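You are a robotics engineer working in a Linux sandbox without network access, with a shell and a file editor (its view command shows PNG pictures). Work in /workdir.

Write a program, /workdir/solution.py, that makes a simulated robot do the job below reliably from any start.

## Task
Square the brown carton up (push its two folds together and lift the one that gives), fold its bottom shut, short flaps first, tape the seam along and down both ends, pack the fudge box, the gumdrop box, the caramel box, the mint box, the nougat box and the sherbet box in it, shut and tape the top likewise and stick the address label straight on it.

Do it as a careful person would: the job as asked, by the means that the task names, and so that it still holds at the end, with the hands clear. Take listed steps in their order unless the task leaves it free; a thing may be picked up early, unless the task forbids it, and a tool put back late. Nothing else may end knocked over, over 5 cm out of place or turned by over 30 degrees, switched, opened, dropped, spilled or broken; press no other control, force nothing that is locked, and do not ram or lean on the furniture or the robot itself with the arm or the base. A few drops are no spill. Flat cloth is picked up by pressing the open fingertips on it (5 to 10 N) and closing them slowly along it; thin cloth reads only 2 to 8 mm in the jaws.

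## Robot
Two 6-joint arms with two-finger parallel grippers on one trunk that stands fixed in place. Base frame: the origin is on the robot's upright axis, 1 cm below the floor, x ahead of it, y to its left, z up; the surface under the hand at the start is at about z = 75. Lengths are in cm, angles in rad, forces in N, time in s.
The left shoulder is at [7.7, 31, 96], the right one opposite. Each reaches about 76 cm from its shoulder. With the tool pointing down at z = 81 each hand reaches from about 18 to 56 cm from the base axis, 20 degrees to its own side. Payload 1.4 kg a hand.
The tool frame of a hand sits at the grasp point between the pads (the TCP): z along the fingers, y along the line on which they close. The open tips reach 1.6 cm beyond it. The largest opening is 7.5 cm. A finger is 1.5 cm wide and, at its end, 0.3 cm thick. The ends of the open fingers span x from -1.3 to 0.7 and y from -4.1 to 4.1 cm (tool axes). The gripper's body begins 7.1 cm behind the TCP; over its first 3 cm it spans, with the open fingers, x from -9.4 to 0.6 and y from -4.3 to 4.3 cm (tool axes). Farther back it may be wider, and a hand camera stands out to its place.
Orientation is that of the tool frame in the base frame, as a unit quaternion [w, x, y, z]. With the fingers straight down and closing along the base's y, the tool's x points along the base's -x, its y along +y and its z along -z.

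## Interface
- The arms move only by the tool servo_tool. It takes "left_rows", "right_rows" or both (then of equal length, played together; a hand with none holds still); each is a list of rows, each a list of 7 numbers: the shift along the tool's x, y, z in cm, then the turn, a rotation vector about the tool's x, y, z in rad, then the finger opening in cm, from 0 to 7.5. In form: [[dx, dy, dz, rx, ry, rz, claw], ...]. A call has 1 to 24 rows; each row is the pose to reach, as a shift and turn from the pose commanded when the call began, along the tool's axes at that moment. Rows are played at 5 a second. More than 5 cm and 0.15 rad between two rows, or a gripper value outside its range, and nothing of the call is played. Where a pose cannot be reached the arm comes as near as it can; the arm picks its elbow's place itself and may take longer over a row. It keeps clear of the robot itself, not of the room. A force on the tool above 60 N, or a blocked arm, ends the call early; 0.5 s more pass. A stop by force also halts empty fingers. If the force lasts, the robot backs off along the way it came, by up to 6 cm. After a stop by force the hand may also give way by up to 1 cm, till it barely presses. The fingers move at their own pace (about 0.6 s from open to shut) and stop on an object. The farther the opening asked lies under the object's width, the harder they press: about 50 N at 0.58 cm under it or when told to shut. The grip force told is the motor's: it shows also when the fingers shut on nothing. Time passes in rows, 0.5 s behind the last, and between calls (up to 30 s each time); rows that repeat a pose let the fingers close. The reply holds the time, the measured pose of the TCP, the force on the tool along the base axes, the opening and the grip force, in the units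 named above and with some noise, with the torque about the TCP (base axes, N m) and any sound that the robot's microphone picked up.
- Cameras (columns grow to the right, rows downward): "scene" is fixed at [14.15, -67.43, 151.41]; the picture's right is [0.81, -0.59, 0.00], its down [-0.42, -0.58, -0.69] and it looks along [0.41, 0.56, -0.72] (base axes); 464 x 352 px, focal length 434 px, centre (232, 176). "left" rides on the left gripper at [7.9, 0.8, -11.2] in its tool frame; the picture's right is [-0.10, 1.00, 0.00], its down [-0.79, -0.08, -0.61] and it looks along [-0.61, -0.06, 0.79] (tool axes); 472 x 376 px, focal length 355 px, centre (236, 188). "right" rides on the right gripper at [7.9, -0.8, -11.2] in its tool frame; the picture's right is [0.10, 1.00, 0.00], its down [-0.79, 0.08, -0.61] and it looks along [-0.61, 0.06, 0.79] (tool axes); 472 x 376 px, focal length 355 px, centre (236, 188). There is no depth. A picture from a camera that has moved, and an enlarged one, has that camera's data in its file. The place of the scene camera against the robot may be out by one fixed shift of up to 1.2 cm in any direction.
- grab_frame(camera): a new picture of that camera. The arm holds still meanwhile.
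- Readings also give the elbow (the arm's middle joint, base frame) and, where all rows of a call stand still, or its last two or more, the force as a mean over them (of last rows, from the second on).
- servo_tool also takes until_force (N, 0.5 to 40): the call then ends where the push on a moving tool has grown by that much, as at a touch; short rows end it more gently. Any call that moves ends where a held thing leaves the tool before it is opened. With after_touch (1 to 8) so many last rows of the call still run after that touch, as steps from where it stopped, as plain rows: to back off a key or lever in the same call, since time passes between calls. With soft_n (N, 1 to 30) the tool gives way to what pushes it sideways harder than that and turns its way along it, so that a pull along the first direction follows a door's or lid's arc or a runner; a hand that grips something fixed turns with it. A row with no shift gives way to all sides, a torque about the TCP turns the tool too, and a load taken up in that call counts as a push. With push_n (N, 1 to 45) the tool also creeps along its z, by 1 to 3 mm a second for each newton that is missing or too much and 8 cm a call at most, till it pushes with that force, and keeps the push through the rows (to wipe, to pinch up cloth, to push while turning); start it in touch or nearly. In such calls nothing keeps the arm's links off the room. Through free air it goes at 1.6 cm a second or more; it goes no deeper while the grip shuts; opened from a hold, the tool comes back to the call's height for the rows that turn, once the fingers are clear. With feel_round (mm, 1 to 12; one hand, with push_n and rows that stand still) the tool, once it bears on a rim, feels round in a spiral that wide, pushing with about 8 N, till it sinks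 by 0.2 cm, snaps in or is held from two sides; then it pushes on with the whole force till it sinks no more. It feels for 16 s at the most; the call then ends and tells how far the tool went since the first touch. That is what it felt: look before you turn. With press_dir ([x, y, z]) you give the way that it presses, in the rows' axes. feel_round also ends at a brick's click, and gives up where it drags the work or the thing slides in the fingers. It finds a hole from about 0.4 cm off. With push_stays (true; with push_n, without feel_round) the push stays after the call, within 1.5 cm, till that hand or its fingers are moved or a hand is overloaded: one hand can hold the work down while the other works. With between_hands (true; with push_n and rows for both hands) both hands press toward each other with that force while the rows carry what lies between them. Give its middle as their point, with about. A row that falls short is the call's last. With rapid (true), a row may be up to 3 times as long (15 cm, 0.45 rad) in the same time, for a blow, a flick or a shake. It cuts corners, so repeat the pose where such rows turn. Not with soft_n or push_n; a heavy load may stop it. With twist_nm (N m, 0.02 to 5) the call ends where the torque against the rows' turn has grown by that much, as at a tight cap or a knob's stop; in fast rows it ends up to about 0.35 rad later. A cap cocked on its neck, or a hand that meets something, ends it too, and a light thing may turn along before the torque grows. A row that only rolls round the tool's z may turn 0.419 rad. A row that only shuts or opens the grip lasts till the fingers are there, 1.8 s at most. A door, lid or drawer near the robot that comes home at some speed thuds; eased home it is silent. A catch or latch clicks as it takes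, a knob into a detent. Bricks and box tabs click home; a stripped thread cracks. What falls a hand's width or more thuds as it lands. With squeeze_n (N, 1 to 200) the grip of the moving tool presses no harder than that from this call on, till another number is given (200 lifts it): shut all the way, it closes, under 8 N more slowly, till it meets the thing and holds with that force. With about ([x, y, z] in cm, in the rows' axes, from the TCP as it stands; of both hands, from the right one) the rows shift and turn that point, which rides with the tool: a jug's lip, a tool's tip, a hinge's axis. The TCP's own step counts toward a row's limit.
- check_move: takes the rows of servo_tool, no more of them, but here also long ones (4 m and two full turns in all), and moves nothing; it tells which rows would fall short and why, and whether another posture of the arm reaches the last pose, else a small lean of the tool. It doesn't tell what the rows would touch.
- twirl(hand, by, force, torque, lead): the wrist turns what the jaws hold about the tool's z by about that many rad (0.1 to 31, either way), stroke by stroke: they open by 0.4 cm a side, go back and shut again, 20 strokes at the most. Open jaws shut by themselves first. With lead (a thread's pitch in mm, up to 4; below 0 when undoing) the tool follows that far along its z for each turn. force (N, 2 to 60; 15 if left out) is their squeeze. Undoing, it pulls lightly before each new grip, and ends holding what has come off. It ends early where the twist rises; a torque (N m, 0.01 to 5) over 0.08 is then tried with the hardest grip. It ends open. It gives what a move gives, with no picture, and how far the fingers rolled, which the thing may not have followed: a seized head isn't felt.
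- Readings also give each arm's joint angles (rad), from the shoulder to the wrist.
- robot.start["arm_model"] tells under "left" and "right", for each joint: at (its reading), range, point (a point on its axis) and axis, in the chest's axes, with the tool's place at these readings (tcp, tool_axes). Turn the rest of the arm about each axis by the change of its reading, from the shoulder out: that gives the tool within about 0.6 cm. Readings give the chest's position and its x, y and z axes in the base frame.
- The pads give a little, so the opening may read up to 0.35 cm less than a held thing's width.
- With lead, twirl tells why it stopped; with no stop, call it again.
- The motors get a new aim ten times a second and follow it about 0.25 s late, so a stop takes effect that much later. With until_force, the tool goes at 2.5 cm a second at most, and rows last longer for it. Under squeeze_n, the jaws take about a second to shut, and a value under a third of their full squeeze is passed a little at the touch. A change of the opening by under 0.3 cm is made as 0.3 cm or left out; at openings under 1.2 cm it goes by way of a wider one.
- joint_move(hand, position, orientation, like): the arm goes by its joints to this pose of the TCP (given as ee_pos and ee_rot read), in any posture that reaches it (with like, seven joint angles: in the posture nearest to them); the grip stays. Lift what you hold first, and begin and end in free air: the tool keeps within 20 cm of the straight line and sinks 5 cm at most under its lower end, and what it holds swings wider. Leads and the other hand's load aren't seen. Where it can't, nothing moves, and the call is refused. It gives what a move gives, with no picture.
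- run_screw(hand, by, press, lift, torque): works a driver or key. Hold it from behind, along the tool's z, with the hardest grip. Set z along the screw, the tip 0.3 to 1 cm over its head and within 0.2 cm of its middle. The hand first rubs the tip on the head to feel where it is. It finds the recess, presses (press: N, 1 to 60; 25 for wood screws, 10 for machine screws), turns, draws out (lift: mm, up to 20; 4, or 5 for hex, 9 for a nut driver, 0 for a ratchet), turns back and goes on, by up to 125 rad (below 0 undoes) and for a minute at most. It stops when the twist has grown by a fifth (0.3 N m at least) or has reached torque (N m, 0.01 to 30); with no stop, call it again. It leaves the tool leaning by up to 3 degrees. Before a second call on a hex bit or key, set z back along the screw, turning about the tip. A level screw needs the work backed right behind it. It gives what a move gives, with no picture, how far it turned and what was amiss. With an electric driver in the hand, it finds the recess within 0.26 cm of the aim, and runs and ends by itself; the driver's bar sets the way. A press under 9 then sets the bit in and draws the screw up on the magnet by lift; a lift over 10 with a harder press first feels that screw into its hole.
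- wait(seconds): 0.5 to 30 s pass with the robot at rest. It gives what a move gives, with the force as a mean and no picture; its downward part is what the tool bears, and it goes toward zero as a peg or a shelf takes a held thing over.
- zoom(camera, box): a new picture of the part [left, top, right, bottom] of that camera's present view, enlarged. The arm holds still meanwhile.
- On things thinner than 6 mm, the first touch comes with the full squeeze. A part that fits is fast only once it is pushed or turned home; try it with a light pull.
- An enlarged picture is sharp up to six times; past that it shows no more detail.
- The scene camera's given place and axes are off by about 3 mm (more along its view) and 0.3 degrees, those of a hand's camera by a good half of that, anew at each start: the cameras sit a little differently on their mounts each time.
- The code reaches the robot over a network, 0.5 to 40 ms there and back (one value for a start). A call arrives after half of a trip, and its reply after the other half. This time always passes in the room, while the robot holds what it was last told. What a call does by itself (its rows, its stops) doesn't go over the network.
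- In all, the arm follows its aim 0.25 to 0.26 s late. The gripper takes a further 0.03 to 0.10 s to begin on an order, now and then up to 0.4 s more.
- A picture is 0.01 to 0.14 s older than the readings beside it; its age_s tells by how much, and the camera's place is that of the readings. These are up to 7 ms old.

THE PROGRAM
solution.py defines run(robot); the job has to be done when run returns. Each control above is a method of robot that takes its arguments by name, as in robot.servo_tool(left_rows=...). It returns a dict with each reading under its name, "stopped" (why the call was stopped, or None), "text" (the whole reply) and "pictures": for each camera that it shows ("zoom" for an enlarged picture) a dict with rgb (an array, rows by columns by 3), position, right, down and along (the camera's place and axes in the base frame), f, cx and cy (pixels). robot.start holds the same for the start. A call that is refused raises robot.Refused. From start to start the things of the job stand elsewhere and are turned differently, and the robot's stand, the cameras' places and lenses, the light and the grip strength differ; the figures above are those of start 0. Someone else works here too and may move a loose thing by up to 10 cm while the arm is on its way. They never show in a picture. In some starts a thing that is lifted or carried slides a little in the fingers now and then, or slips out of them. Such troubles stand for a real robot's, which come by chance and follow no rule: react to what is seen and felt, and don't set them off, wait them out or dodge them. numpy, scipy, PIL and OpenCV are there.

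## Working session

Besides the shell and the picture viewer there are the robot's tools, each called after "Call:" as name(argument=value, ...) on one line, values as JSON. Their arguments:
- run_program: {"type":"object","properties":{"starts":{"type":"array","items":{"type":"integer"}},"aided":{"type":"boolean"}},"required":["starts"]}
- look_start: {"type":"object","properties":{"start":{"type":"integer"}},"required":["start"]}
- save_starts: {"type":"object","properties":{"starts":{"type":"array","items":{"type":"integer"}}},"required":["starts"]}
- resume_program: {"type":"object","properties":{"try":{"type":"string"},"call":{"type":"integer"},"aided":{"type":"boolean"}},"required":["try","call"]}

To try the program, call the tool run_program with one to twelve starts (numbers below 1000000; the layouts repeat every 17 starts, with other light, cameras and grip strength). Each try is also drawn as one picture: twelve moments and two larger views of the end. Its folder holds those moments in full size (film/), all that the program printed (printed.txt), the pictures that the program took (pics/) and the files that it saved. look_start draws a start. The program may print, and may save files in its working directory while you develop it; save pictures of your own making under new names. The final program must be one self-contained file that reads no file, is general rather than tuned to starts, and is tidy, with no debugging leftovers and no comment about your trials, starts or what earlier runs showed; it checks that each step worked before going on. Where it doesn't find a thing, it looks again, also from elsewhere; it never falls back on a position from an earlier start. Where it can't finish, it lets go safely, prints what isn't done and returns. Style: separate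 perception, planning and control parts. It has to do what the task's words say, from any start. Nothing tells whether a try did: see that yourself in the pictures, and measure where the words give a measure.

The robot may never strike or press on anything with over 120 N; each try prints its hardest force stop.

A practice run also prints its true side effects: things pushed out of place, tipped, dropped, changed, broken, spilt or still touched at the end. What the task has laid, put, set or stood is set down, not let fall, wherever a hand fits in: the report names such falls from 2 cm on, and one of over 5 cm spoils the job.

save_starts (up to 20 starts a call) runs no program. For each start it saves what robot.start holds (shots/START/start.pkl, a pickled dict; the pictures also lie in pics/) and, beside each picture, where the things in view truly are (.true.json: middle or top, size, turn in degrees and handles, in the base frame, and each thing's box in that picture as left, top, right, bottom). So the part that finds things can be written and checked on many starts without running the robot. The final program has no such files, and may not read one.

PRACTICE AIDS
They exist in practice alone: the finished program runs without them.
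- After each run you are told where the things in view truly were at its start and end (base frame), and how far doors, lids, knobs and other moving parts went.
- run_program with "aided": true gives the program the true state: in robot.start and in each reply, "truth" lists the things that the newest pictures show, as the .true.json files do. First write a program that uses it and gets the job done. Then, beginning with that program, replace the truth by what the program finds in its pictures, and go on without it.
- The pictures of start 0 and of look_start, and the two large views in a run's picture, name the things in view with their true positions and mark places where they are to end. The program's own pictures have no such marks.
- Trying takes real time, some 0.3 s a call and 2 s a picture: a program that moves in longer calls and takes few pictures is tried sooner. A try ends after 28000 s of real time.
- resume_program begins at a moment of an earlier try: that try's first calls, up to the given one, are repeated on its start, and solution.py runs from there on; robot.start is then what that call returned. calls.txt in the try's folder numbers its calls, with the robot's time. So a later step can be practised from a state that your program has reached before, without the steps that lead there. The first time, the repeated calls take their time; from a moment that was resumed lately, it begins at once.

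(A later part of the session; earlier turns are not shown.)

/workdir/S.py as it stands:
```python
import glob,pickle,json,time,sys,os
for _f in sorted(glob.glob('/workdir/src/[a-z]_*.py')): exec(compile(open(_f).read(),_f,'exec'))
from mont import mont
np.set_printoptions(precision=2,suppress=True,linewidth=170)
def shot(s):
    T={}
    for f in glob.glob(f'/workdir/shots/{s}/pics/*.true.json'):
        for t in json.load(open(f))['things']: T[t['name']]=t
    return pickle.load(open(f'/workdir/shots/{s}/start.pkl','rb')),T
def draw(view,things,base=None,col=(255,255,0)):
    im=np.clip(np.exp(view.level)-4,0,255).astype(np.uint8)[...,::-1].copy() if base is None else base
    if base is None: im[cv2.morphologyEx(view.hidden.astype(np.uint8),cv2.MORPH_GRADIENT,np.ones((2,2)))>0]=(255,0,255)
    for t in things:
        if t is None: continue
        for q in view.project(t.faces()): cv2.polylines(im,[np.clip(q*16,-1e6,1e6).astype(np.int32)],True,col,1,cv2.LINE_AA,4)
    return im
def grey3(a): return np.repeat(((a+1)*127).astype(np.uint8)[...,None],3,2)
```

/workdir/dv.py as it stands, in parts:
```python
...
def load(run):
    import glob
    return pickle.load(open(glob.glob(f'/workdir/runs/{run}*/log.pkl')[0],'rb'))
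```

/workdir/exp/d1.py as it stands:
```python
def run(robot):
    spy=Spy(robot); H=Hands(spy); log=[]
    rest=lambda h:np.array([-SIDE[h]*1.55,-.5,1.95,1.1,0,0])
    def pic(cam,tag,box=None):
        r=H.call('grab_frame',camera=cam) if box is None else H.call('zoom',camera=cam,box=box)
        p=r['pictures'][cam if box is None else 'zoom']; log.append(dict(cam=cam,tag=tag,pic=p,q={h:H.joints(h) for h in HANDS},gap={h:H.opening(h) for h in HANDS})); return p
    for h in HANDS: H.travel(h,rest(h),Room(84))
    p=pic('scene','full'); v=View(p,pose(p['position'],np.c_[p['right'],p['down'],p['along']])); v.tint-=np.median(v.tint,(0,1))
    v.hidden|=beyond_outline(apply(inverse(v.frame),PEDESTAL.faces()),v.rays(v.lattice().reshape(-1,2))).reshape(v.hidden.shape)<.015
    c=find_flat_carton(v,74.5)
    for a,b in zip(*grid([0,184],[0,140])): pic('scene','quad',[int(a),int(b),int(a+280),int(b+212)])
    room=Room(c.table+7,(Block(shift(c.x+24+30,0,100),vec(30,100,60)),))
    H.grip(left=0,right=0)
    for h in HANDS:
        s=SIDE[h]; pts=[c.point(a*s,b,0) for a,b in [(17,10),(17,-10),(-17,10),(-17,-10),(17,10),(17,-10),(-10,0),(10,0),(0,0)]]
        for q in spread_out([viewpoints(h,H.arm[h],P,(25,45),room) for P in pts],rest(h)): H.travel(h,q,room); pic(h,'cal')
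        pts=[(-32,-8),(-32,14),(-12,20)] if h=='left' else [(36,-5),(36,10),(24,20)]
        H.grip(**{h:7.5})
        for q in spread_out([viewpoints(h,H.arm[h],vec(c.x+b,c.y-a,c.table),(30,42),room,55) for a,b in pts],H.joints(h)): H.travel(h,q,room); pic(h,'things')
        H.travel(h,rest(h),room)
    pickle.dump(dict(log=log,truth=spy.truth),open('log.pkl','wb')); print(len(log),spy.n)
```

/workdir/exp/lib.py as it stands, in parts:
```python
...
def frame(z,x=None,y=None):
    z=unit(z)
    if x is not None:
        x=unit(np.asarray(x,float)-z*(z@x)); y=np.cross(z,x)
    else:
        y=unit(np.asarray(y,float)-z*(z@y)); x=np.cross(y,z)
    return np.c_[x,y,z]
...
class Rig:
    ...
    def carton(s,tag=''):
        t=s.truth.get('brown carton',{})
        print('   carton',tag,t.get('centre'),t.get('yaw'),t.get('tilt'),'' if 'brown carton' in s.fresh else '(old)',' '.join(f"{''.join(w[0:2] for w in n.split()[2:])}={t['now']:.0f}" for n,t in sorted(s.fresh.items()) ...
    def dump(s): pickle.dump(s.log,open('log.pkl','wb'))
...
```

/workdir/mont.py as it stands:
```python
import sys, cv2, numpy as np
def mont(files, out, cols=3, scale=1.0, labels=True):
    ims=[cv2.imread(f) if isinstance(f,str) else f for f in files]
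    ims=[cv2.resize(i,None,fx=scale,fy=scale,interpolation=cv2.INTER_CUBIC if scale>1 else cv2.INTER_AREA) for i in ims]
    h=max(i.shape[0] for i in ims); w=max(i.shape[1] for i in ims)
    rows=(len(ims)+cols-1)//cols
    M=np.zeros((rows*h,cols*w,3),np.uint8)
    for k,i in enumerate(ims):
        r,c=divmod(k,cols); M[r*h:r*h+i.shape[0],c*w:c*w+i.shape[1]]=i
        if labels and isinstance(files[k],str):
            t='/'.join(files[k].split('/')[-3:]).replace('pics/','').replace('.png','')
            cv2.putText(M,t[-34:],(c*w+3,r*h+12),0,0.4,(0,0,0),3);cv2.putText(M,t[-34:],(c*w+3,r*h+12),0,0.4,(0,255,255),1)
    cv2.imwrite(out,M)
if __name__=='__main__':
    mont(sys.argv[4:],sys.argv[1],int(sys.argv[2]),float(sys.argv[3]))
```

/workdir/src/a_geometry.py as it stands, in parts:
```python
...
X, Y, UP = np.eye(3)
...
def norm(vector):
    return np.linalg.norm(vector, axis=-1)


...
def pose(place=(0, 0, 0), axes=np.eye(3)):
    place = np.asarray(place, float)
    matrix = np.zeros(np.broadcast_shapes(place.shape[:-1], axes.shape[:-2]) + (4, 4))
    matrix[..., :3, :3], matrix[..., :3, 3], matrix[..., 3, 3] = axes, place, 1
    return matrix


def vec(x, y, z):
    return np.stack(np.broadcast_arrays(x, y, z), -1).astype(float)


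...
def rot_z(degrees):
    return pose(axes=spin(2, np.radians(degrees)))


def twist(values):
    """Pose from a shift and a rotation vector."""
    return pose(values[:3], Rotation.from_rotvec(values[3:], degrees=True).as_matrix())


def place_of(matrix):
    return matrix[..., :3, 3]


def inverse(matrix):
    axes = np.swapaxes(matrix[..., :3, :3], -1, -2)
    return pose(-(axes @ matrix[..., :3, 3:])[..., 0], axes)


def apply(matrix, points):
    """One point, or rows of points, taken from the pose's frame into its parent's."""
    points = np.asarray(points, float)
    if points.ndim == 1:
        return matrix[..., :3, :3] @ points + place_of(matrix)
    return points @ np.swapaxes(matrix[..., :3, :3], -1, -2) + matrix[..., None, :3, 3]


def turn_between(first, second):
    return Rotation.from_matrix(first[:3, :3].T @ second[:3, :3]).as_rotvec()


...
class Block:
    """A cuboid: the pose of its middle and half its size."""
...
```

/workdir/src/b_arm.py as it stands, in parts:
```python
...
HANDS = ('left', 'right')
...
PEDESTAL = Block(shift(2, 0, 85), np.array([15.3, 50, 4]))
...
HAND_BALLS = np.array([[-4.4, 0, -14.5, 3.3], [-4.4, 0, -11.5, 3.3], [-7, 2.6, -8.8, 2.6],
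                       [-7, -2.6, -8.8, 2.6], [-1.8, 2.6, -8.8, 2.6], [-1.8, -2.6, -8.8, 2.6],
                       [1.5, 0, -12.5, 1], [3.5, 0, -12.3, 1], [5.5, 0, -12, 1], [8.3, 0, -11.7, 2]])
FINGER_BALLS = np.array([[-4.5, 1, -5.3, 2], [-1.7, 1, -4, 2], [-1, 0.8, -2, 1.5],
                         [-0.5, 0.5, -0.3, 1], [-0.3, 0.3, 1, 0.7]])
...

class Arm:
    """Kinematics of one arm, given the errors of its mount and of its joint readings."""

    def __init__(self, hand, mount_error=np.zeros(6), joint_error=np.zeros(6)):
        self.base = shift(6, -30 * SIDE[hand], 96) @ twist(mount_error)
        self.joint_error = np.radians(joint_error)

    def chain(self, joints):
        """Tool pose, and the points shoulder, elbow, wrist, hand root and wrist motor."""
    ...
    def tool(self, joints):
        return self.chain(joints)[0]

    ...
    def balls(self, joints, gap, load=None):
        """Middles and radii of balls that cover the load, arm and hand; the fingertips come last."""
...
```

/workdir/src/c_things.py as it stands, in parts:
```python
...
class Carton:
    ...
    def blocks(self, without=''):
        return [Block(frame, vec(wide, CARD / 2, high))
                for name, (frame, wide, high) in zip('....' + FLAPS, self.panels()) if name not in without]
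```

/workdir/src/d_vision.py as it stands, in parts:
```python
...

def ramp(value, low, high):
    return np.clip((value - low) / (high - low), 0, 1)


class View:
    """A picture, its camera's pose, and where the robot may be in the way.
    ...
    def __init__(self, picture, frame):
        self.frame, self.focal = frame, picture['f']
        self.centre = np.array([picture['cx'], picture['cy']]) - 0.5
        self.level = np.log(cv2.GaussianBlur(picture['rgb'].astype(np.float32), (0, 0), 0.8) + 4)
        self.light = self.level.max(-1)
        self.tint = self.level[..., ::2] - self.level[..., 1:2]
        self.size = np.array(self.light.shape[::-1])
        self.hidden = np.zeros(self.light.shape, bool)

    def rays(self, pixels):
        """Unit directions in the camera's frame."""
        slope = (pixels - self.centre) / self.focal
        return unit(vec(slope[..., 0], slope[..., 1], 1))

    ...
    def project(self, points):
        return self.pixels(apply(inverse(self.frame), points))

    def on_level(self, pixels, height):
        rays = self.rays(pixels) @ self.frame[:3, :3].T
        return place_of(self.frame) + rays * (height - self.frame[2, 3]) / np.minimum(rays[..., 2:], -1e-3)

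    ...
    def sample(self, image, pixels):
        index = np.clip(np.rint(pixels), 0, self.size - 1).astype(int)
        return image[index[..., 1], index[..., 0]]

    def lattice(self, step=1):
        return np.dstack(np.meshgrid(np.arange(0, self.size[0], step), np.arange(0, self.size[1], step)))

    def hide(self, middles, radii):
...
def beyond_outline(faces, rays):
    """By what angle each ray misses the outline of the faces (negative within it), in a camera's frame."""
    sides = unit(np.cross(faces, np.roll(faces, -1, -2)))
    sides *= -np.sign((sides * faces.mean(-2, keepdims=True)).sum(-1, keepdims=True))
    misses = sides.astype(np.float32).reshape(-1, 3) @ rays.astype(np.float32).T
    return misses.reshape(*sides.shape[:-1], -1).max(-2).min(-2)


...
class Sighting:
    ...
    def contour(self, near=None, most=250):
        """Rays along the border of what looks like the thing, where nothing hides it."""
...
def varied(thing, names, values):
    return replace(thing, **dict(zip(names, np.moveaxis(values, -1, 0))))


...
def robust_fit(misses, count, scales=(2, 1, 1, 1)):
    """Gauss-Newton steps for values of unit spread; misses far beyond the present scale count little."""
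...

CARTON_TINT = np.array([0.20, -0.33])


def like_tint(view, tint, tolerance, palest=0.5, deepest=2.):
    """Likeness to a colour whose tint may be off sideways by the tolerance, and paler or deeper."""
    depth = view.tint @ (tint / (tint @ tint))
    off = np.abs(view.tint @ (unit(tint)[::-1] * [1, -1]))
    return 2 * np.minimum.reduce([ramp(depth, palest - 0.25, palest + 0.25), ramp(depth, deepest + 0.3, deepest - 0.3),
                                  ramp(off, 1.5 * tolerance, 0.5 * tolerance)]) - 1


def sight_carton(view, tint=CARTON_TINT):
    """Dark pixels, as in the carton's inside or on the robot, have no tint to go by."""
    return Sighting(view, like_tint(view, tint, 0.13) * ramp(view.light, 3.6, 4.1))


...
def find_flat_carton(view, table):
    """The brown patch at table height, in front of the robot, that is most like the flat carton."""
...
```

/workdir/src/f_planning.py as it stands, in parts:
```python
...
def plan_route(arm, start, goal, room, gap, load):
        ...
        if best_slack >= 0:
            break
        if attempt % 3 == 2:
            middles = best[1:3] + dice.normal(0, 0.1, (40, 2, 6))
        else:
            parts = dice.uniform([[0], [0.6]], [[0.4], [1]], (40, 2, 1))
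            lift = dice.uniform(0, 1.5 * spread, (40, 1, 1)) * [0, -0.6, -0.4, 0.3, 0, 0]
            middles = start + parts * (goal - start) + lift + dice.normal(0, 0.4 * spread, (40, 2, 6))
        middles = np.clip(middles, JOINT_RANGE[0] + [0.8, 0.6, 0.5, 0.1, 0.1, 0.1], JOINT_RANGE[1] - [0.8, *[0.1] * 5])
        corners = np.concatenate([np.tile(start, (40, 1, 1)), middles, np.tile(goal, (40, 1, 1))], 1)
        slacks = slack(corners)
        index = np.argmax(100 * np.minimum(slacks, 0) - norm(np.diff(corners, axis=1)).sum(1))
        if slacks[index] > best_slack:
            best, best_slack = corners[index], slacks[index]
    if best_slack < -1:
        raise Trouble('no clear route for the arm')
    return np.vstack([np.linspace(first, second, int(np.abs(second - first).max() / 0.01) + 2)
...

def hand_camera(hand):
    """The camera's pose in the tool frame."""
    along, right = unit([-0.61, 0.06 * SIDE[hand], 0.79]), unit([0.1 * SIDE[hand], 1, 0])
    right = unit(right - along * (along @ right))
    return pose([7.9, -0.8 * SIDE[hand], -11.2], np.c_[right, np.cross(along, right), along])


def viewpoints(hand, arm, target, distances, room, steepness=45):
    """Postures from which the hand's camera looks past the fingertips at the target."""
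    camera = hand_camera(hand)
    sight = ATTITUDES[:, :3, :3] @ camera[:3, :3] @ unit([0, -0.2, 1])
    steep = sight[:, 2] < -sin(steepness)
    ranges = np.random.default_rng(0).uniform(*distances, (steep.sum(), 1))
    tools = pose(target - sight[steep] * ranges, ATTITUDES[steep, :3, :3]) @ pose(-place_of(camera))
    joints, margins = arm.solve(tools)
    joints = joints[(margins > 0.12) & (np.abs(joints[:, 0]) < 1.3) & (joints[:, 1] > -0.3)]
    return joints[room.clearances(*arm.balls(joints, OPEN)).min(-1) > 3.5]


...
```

```bash
cd /workdir; cat > tmp/v5.py <<'E'
from S import *
L=pickle.load(open('runs/043_start12/log.pkl','rb'))['log']
ims=[l['pic']['rgb'][...,::-1] for l in L[5:]]
mont([ims[i] for i in (0,2,4,6,9,10,11,12,14,16,21,22,23)]+sorted(glob.glob('runs/043_start11/pics/*scene*.png'))[-1:],'tmp/m.png',5,.8)
E
PYTHONPATH=$PYTHONPATH:. python3 tmp/v5.py
```

```text
(no output)
```

View /workdir/tmp/m.png

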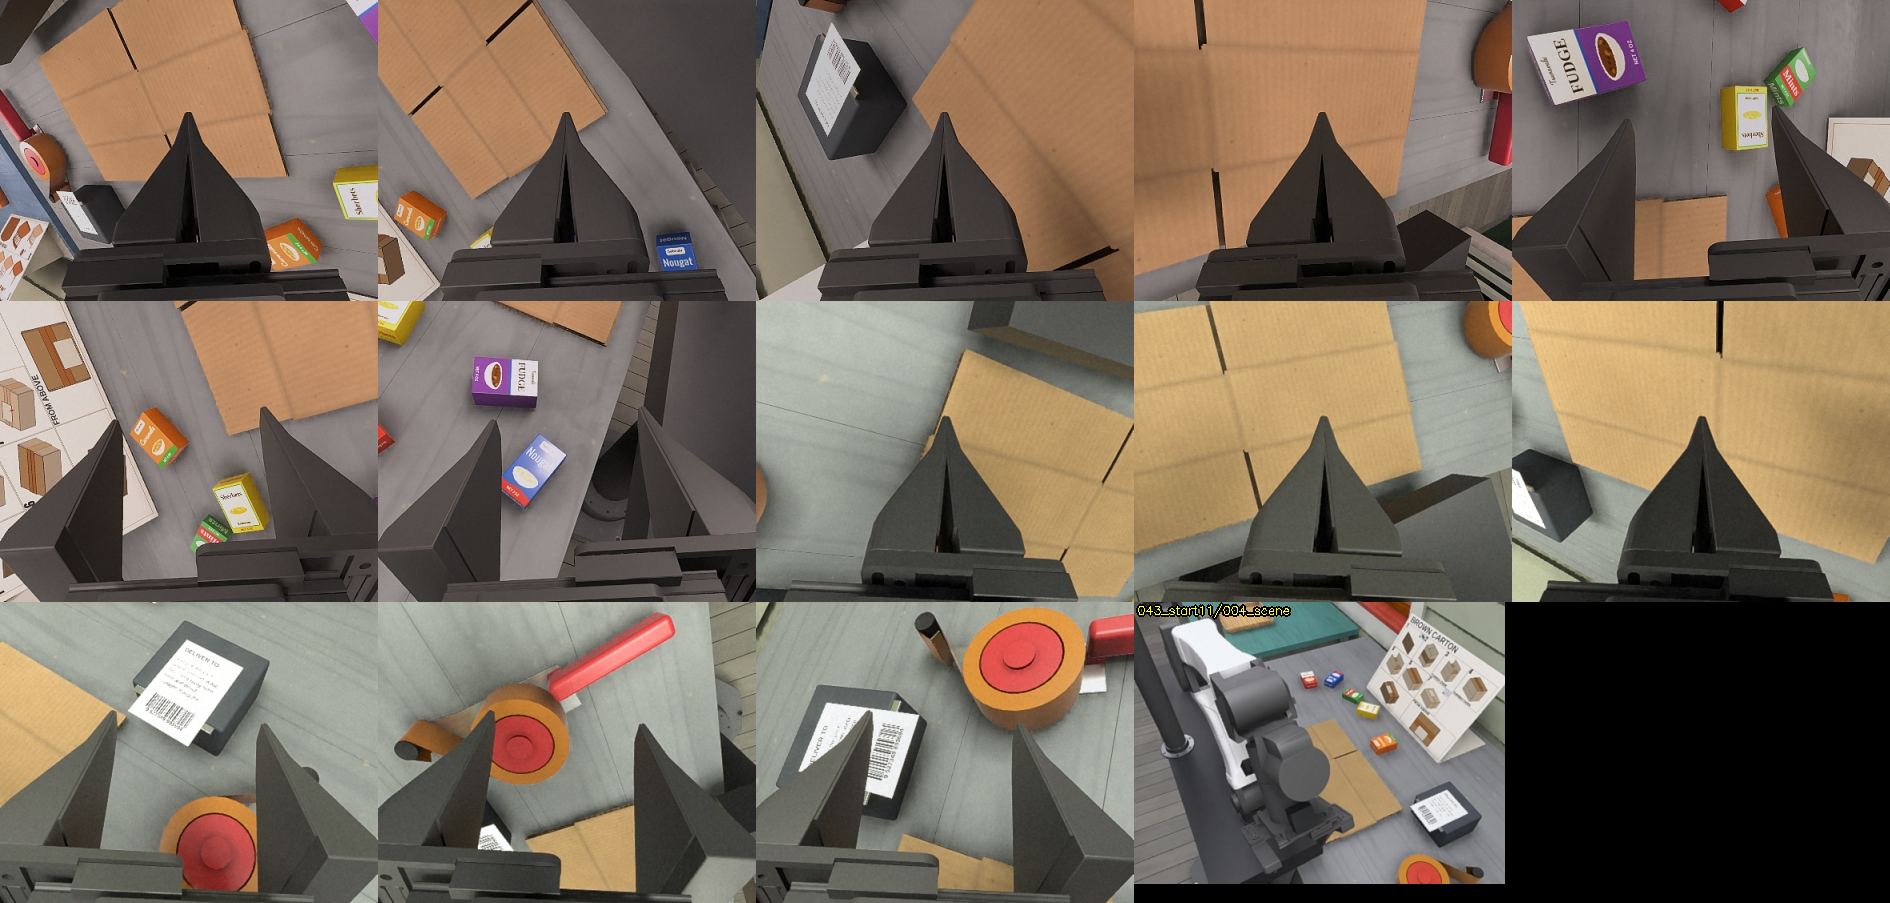

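```bash
cd /workdir; python3 - <<'E'
s=open('src/f_planning.py').read()
a=s.index('def hand_camera'); b=s.index('def viewpoints')
hc=s[a:b]; open('src/f_planning.py','w').write(s[:a]+s[b:])
s=open('src/b_arm.py').read(); open('src/b_arm.py','w').write(s.replace('class Arm:',hc+'class Arm:'))
E
cat > src/e1_calib.py <<'E'
E
rm src/e1_calib.py; cat > src/d_w_calib.py <<'E'
# =============================================================================================
# Perception: where the cameras and tools truly are
# =============================================================================================

FINGER_OUTLINE = np.array([[0.3, 0, 1.7], [0.3, 0.4, 1.7], [0.6, 0, -7], [0.6, 2.4, -7], [0.2, 2.3, -5.5],
                           [-8, 0, -6], [-8, 2, -6]])


@dataclass
class Shot:
    """A picture, and how the arms stood when it was taken."""
    camera: str
    picture: dict
    joints: dict
    gaps: dict
    loads: dict


@dataclass
class Calibration:
    """The errors of the arms and cameras, and how each camera shows grey and the carton's brown."""
    errors: np.ndarray = field(default_factory=lambda: np.zeros((7, 6)))
    grey: dict = field(default_factory=dict)
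    brown: dict = field(default_factory=dict)

    # For each arm its mount, joints and camera; then the scene camera. In cm and degrees.
    SPREAD = np.array([[1.5, 1.5, 1.5, 1, 1, 1.5], [1, 1.5, 1.5, 3, 3, 3], [0.2] * 6] * 2
                      + [[0.8, 0.8, 0.8, 0.3, 0.3, 0.3]])

    def arm(self, hand):
        return Arm(hand, *self.errors[3 * HANDS.index(hand):][:2])

    def camera(self, shot):
        if shot.camera == 'scene':
            picture = shot.picture
            axes = np.c_[picture['right'], picture['down'], picture['along']]
            return pose(picture['position'], axes) @ twist(self.errors[6])
        hand = shot.camera
        return self.arm(hand).tool(shot.joints[hand]) @ hand_camera(hand) @ twist(self.errors[3 * HANDS.index(hand) + 2])

    def view(self, shot):
        view = View(shot.picture, self.camera(shot))
        view.tint -= self.grey.get(shot.camera, np.median(view.tint, (0, 1)))
        view.brown = self.brown.get(shot.camera, CARTON_TINT)
        coarse = view.lattice(4)
        mask = beyond_outline(apply(inverse(view.frame), PEDESTAL.faces()), view.rays(coarse.reshape(-1, 2))) < 0.015
        mask = cv2.resize(mask.reshape(coarse.shape[:2]).astype(np.uint8), view.size.tolist())
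        if shot.camera in HANDS:
            mask[int(0.8 * view.size[1]):] = 1
            for side in (-1, 1):
                finger = (FINGER_OUTLINE + [0, shot.gaps[shot.camera] / 2, 0]) * [1, side, 1]
                pixels = view.pixels(apply(inverse(hand_camera(shot.camera)), finger))
                cv2.fillConvexPoly(mask, cv2.convexHull(pixels.astype(np.int32)), 1)
            mask = cv2.dilate(mask, np.ones((11, 11)))
        view.hidden = mask > 0
        for hand in HANDS:
            middles, radii = self.arm(hand).balls(shot.joints[hand], shot.gaps[hand], shot.loads[hand])
            count = len(radii) - (len(HAND_BALLS) + 2 * len(FINGER_BALLS)) * (hand == shot.camera)
            foot = place_of(self.arm(hand).base) + np.outer([-5, 0, 5], UP)
            view.hide(np.vstack([foot, middles[:count]]), np.r_[[4.5] * 3, radii[:count]] + 1.2)
        return view

    def learn_colours(self, shots, carton):
        """From the flat carton and the table round it."""
        for camera in {shot.camera for shot in shots}:
            self.grey[camera], card, table = np.zeros(2), [], []
            for view in (self.view(shot) for shot in shots if shot.camera == camera):
                pixels = view.lattice(4)[~view.hidden[::4, ::4]]
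                points = view.on_level(pixels, carton.table)
                distance = np.min([block.distance(points) for block in carton.blocks()], 0)
                card.append(view.sample(view.tint, pixels[distance < 0.7]))
                table.append(view.sample(view.tint, pixels[(distance > 2) & (distance < 12)]))
            self.grey[camera] = np.median(np.vstack(table), 0)
            self.brown[camera] = np.median(np.vstack(card), 0) - self.grey[camera]

    def fit(self, shots, carton):
        """Find the errors that make all pictures agree on the flat carton; gives it and the usual miss."""
        self.learn_colours(shots, carton)
        spread = dict(x=3, y=3, yaw=3, table=2, scale=0.01)
        start = np.array([getattr(carton, name) for name in spread])
        contours = [sight_carton(self.view(shot)).contour((carton.faces(), 5), most=100) for shot in shots]
        postures = {hand: np.array([shot.joints[hand] for shot in shots if shot.camera == hand]) for hand in HANDS}

        def adopt(values):
            self.errors = values[len(spread):].reshape(self.SPREAD.shape) * self.SPREAD
            return varied(carton, spread, start + values[:len(spread)] * list(spread.values()))

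        def misses(values):
            faces = adopt(values).faces()
            seen = [apply(inverse(self.camera(shot)), faces) for shot in shots]
            outlines = [beyond_outline(faces, rays) * norm(faces).mean() / 0.15 for faces, rays in zip(seen, contours)]
            strays = [place_of(self.arm(hand).tool(joints) - Arm(hand).tool(joints)).ravel() / 0.7
                      for hand, joints in postures.items()]
            return np.concatenate(outlines + strays)

        values = robust_fit(misses, len(spread) + self.errors.size, scales=(8, 8, 5, 5, 3, 3, 2, 2, 1.5, 1.5, 1.5))
        return adopt(values), 0.15 * np.median(np.abs(misses(values)))


E
python3 - <<'E'
s=open('/workdir/src/d_vision.py').read()
s=s.replace("def sight_carton(view, tint=CARTON_TINT):","def sight_carton(view):").replace("like_tint(view, tint, 0.13)","like_tint(view, view.brown, 0.13)")
s=s.replace("CARTON_TINT = np.array([0.20, -0.33])\n\n\n","").replace("def ramp(","CARTON_TINT = np.array([0.20, -0.33])\n\n\ndef ramp(").replace("        self.hidden = np.zeros(self.light.shape, bool)\n","        self.hidden = np.zeros(self.light.shape, bool)\n        self.brown = CARTON_TINT\n")
open('/workdir/src/d_vision.py','w').write(s)
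E
cat > tmp/f3.py <<'E'
from S import *
def survey(d):
    D=pickle.load(open(d+'/log.pkl','rb')); L=D['log']; T=D['truth']
    S=[Shot(l['cam'],l['pic'],l['q'],l['gap'],dict.fromkeys(HANDS)) for l in L]; cal=Calibration(); c0=find_flat_carton(cal.view(S[0]),74.5)
    use=[s for s,l in zip(S,L) if l['tag'] in('cal','quad')]; c,e=cal.fit(use,c0); return cal,c,e,S,L,T
if __name__=='__main__':
  ims=[]
  for d in sys.argv[1:]:
    if not os.path.exists(d+'/log.pkl'): continue
    t0=time.time(); cal,c,e,S,L,T=survey(d); t=T['brown carton']; m=apply(pose(t['centre'])@rot_z(t['yaw']),[8.5,0,0])
    print(d[-10:],np.round([c.x-m[0],c.y-m[1],c.table-T['fudge box']['foot_top_z'][0],c.yaw-t['yaw'],c.scale*100],2),'e%.2f'%e,round(time.time()-t0,1),end=' ')
    for h in HANDS:
        q=np.array([s.joints[h] for s in S if s.camera==h]); A,B=cal.arm(h).tool(q),Arm(h).tool(q); print((A-B)[:,:3,3].mean(0).round(1),(A-B)[:,:3,3].std(0).round(1),np.degrees(norm(turn_between(A[0],B[0]))).round(1),end=' ')
    print()
    for i in (1,7,15,20,26):
        v=cal.view(S[i]); im=draw(v,[c]); ims.append(im)
        for p in v.pixels(sight_carton(v).contour()): cv2.circle(im,p.round().astype(int).tolist(),1,(0,0,255),-1)
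  mont(ims[:15],'tmp/m.png',5,.8)
E
PYTHONPATH=$PYTHONPATH:. python3 tmp/f3.py runs/043*
```

```text
043_start0 [  0.38   0.76   0.15   0.33 100.53] e0.06 3.2 [-0.3  0.4  0.4] [0.3 0.3 0.3] 3.1 [ 0.5  0.4 -0.1] [0.1 0.1 0.1] 1.3 
43_start12 [  0.7   -0.01   0.21   0.02 100.5 ] e0.07 3.2 [ 0.3  0.2 -0.2] [0.2 0.2 0.3] 2.4 [ 0.1 -0.3 -0. ] [0.5 0.7 0.7] 4.8 
043_start3 [ -0.07  -0.17   0.36   0.21 100.27] e0.08 3.1 [-0.2 -0.2  0.4] [0.2 0.2 0.4] 2.2 [ 0.4 -0.4 -0.2] [0.4 0.3 0.7] 4.4 
```

View /workdir/tmp/m.png

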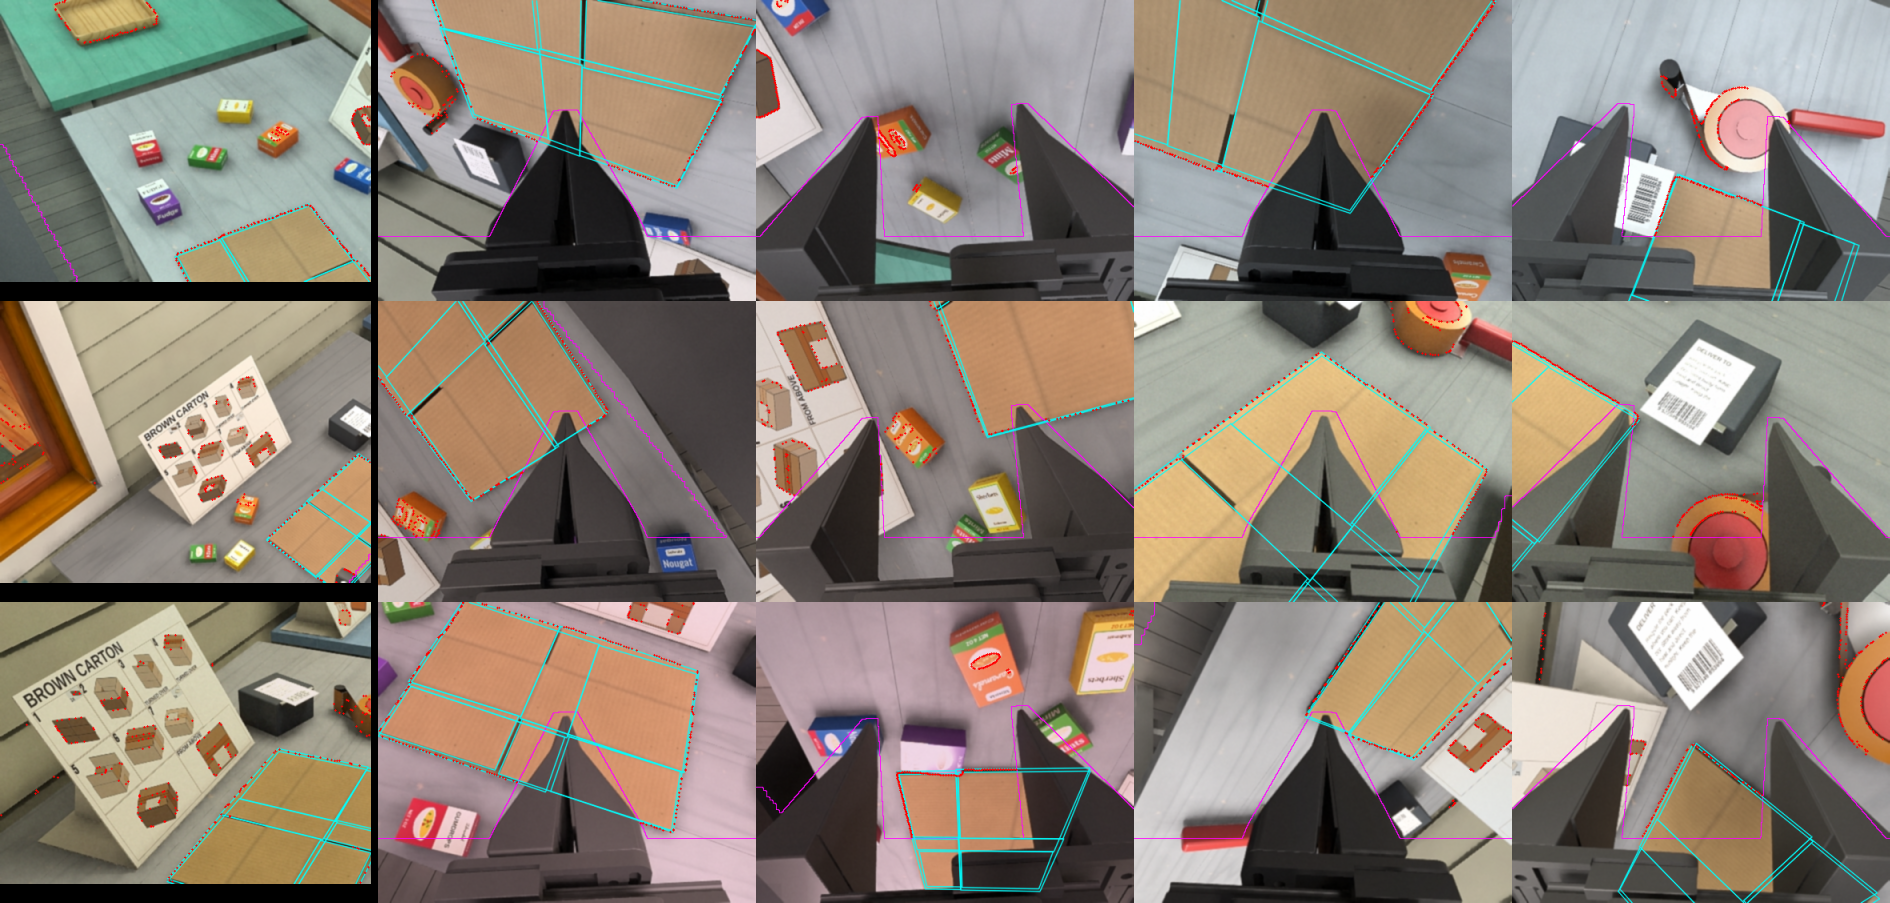

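```bash
cd /workdir; sed -i 's/SIDE\[h\]\*1.55/SIDE[h]*2.05/; /H.grip(\*\*{h:7.5})/d; s/(30,42),room,55/(33,48),room,45/' exp/d1.py; sed -i 's/JOINT_RANGE\[0\] + \[0.8, 0.6/JOINT_RANGE[0] + [0.5, 0.6/; s/JOINT_RANGE\[1\] - \[0.8,/JOINT_RANGE[1] - [0.5,/' src/f_planning.py; ./build exp/d1.py; PYTHONPATH=$PYTHONPATH:. python3 fake.py 11
cat > tmp/f4.py <<'E'
from S import *
from tmp.f3 import survey
W=900; im=np.full((700,W,3),255,np.uint8); ims=[]
def ortho(v,F,xr,yr,z,ppc=22):
    xs=np.arange(*xr,1/ppc); ys=np.arange(yr[1],yr[0],-1/ppc); A,B=np.meshgrid(xs,ys); u=v.project(apply(F,vec(A,B,z).reshape(-1,3))).reshape(*A.shape,2).astype(np.float32)
    im=cv2.remap(draw(v,[]),u[...,0],u[...,1],cv2.INTER_CUBIC)
    for x in range(*xr):
        for y in range(*yr): cv2.circle(im,(int((x-xr[0])*ppc),int((yr[1]-y)*ppc)),2 if x%5==0 and y%5==0 else 0,(255,0,0) if x or y else (0,255,0),-1)
    return im
if __name__=='__main__':
  P={n:np.full((300,300,3),255,np.uint8) for n in 'fudge gumdrop caramel mint nougat sherbet'.split()}
  for d in sys.argv[1:]:
    if not os.path.exists(d+'/log.pkl'): continue
    R=survey(d); pickle.dump(R,open(d+'/sv.pkl','wb')); cal,c,e,S,L,T=R; t=T.get('brown carton'); 
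    m=apply(pose(t['centre'])@rot_z(t['yaw']),[8.5,0,0]); m[2]=T['fudge box']['foot_top_z'][0]; G=c.frame@inverse(pose(m)@rot_z(t['yaw'])); print(d[-8:],(c.frame[:3,3]-m).round(1),round(c.yaw-t['yaw'],1),round(c.scale,3),round(e,2))
    for s in S[1:]:
        v=cal.view(s)
        for n in P:
            t=T[n+' box']; b=Block(G@pose(t['centre'])@rot_z(t['yaw']),np.array(t['size'])/2-.4); px=v.lattice(3).reshape(-1,2); px=px[(beyond_outline(apply(inverse(v.frame),b.faces()),v.rays(px))<0)&~v.sample(v.hidden,px)][::2]
            k=np.clip((v.sample(v.tint,px)*[60,-60]+150).astype(int),0,299); P[n][k[:,1],k[:,0]]=v.sample(s.picture['rgb'],px)[:,::-1]
  for p in P.values():
    for k in range(30,300,60): p[k,::3]=0; p[::3,k]=0
  mont(list(P.values()),'tmp/m.png',3,1.3)
E
```

```text
29 62
11 0.7
```

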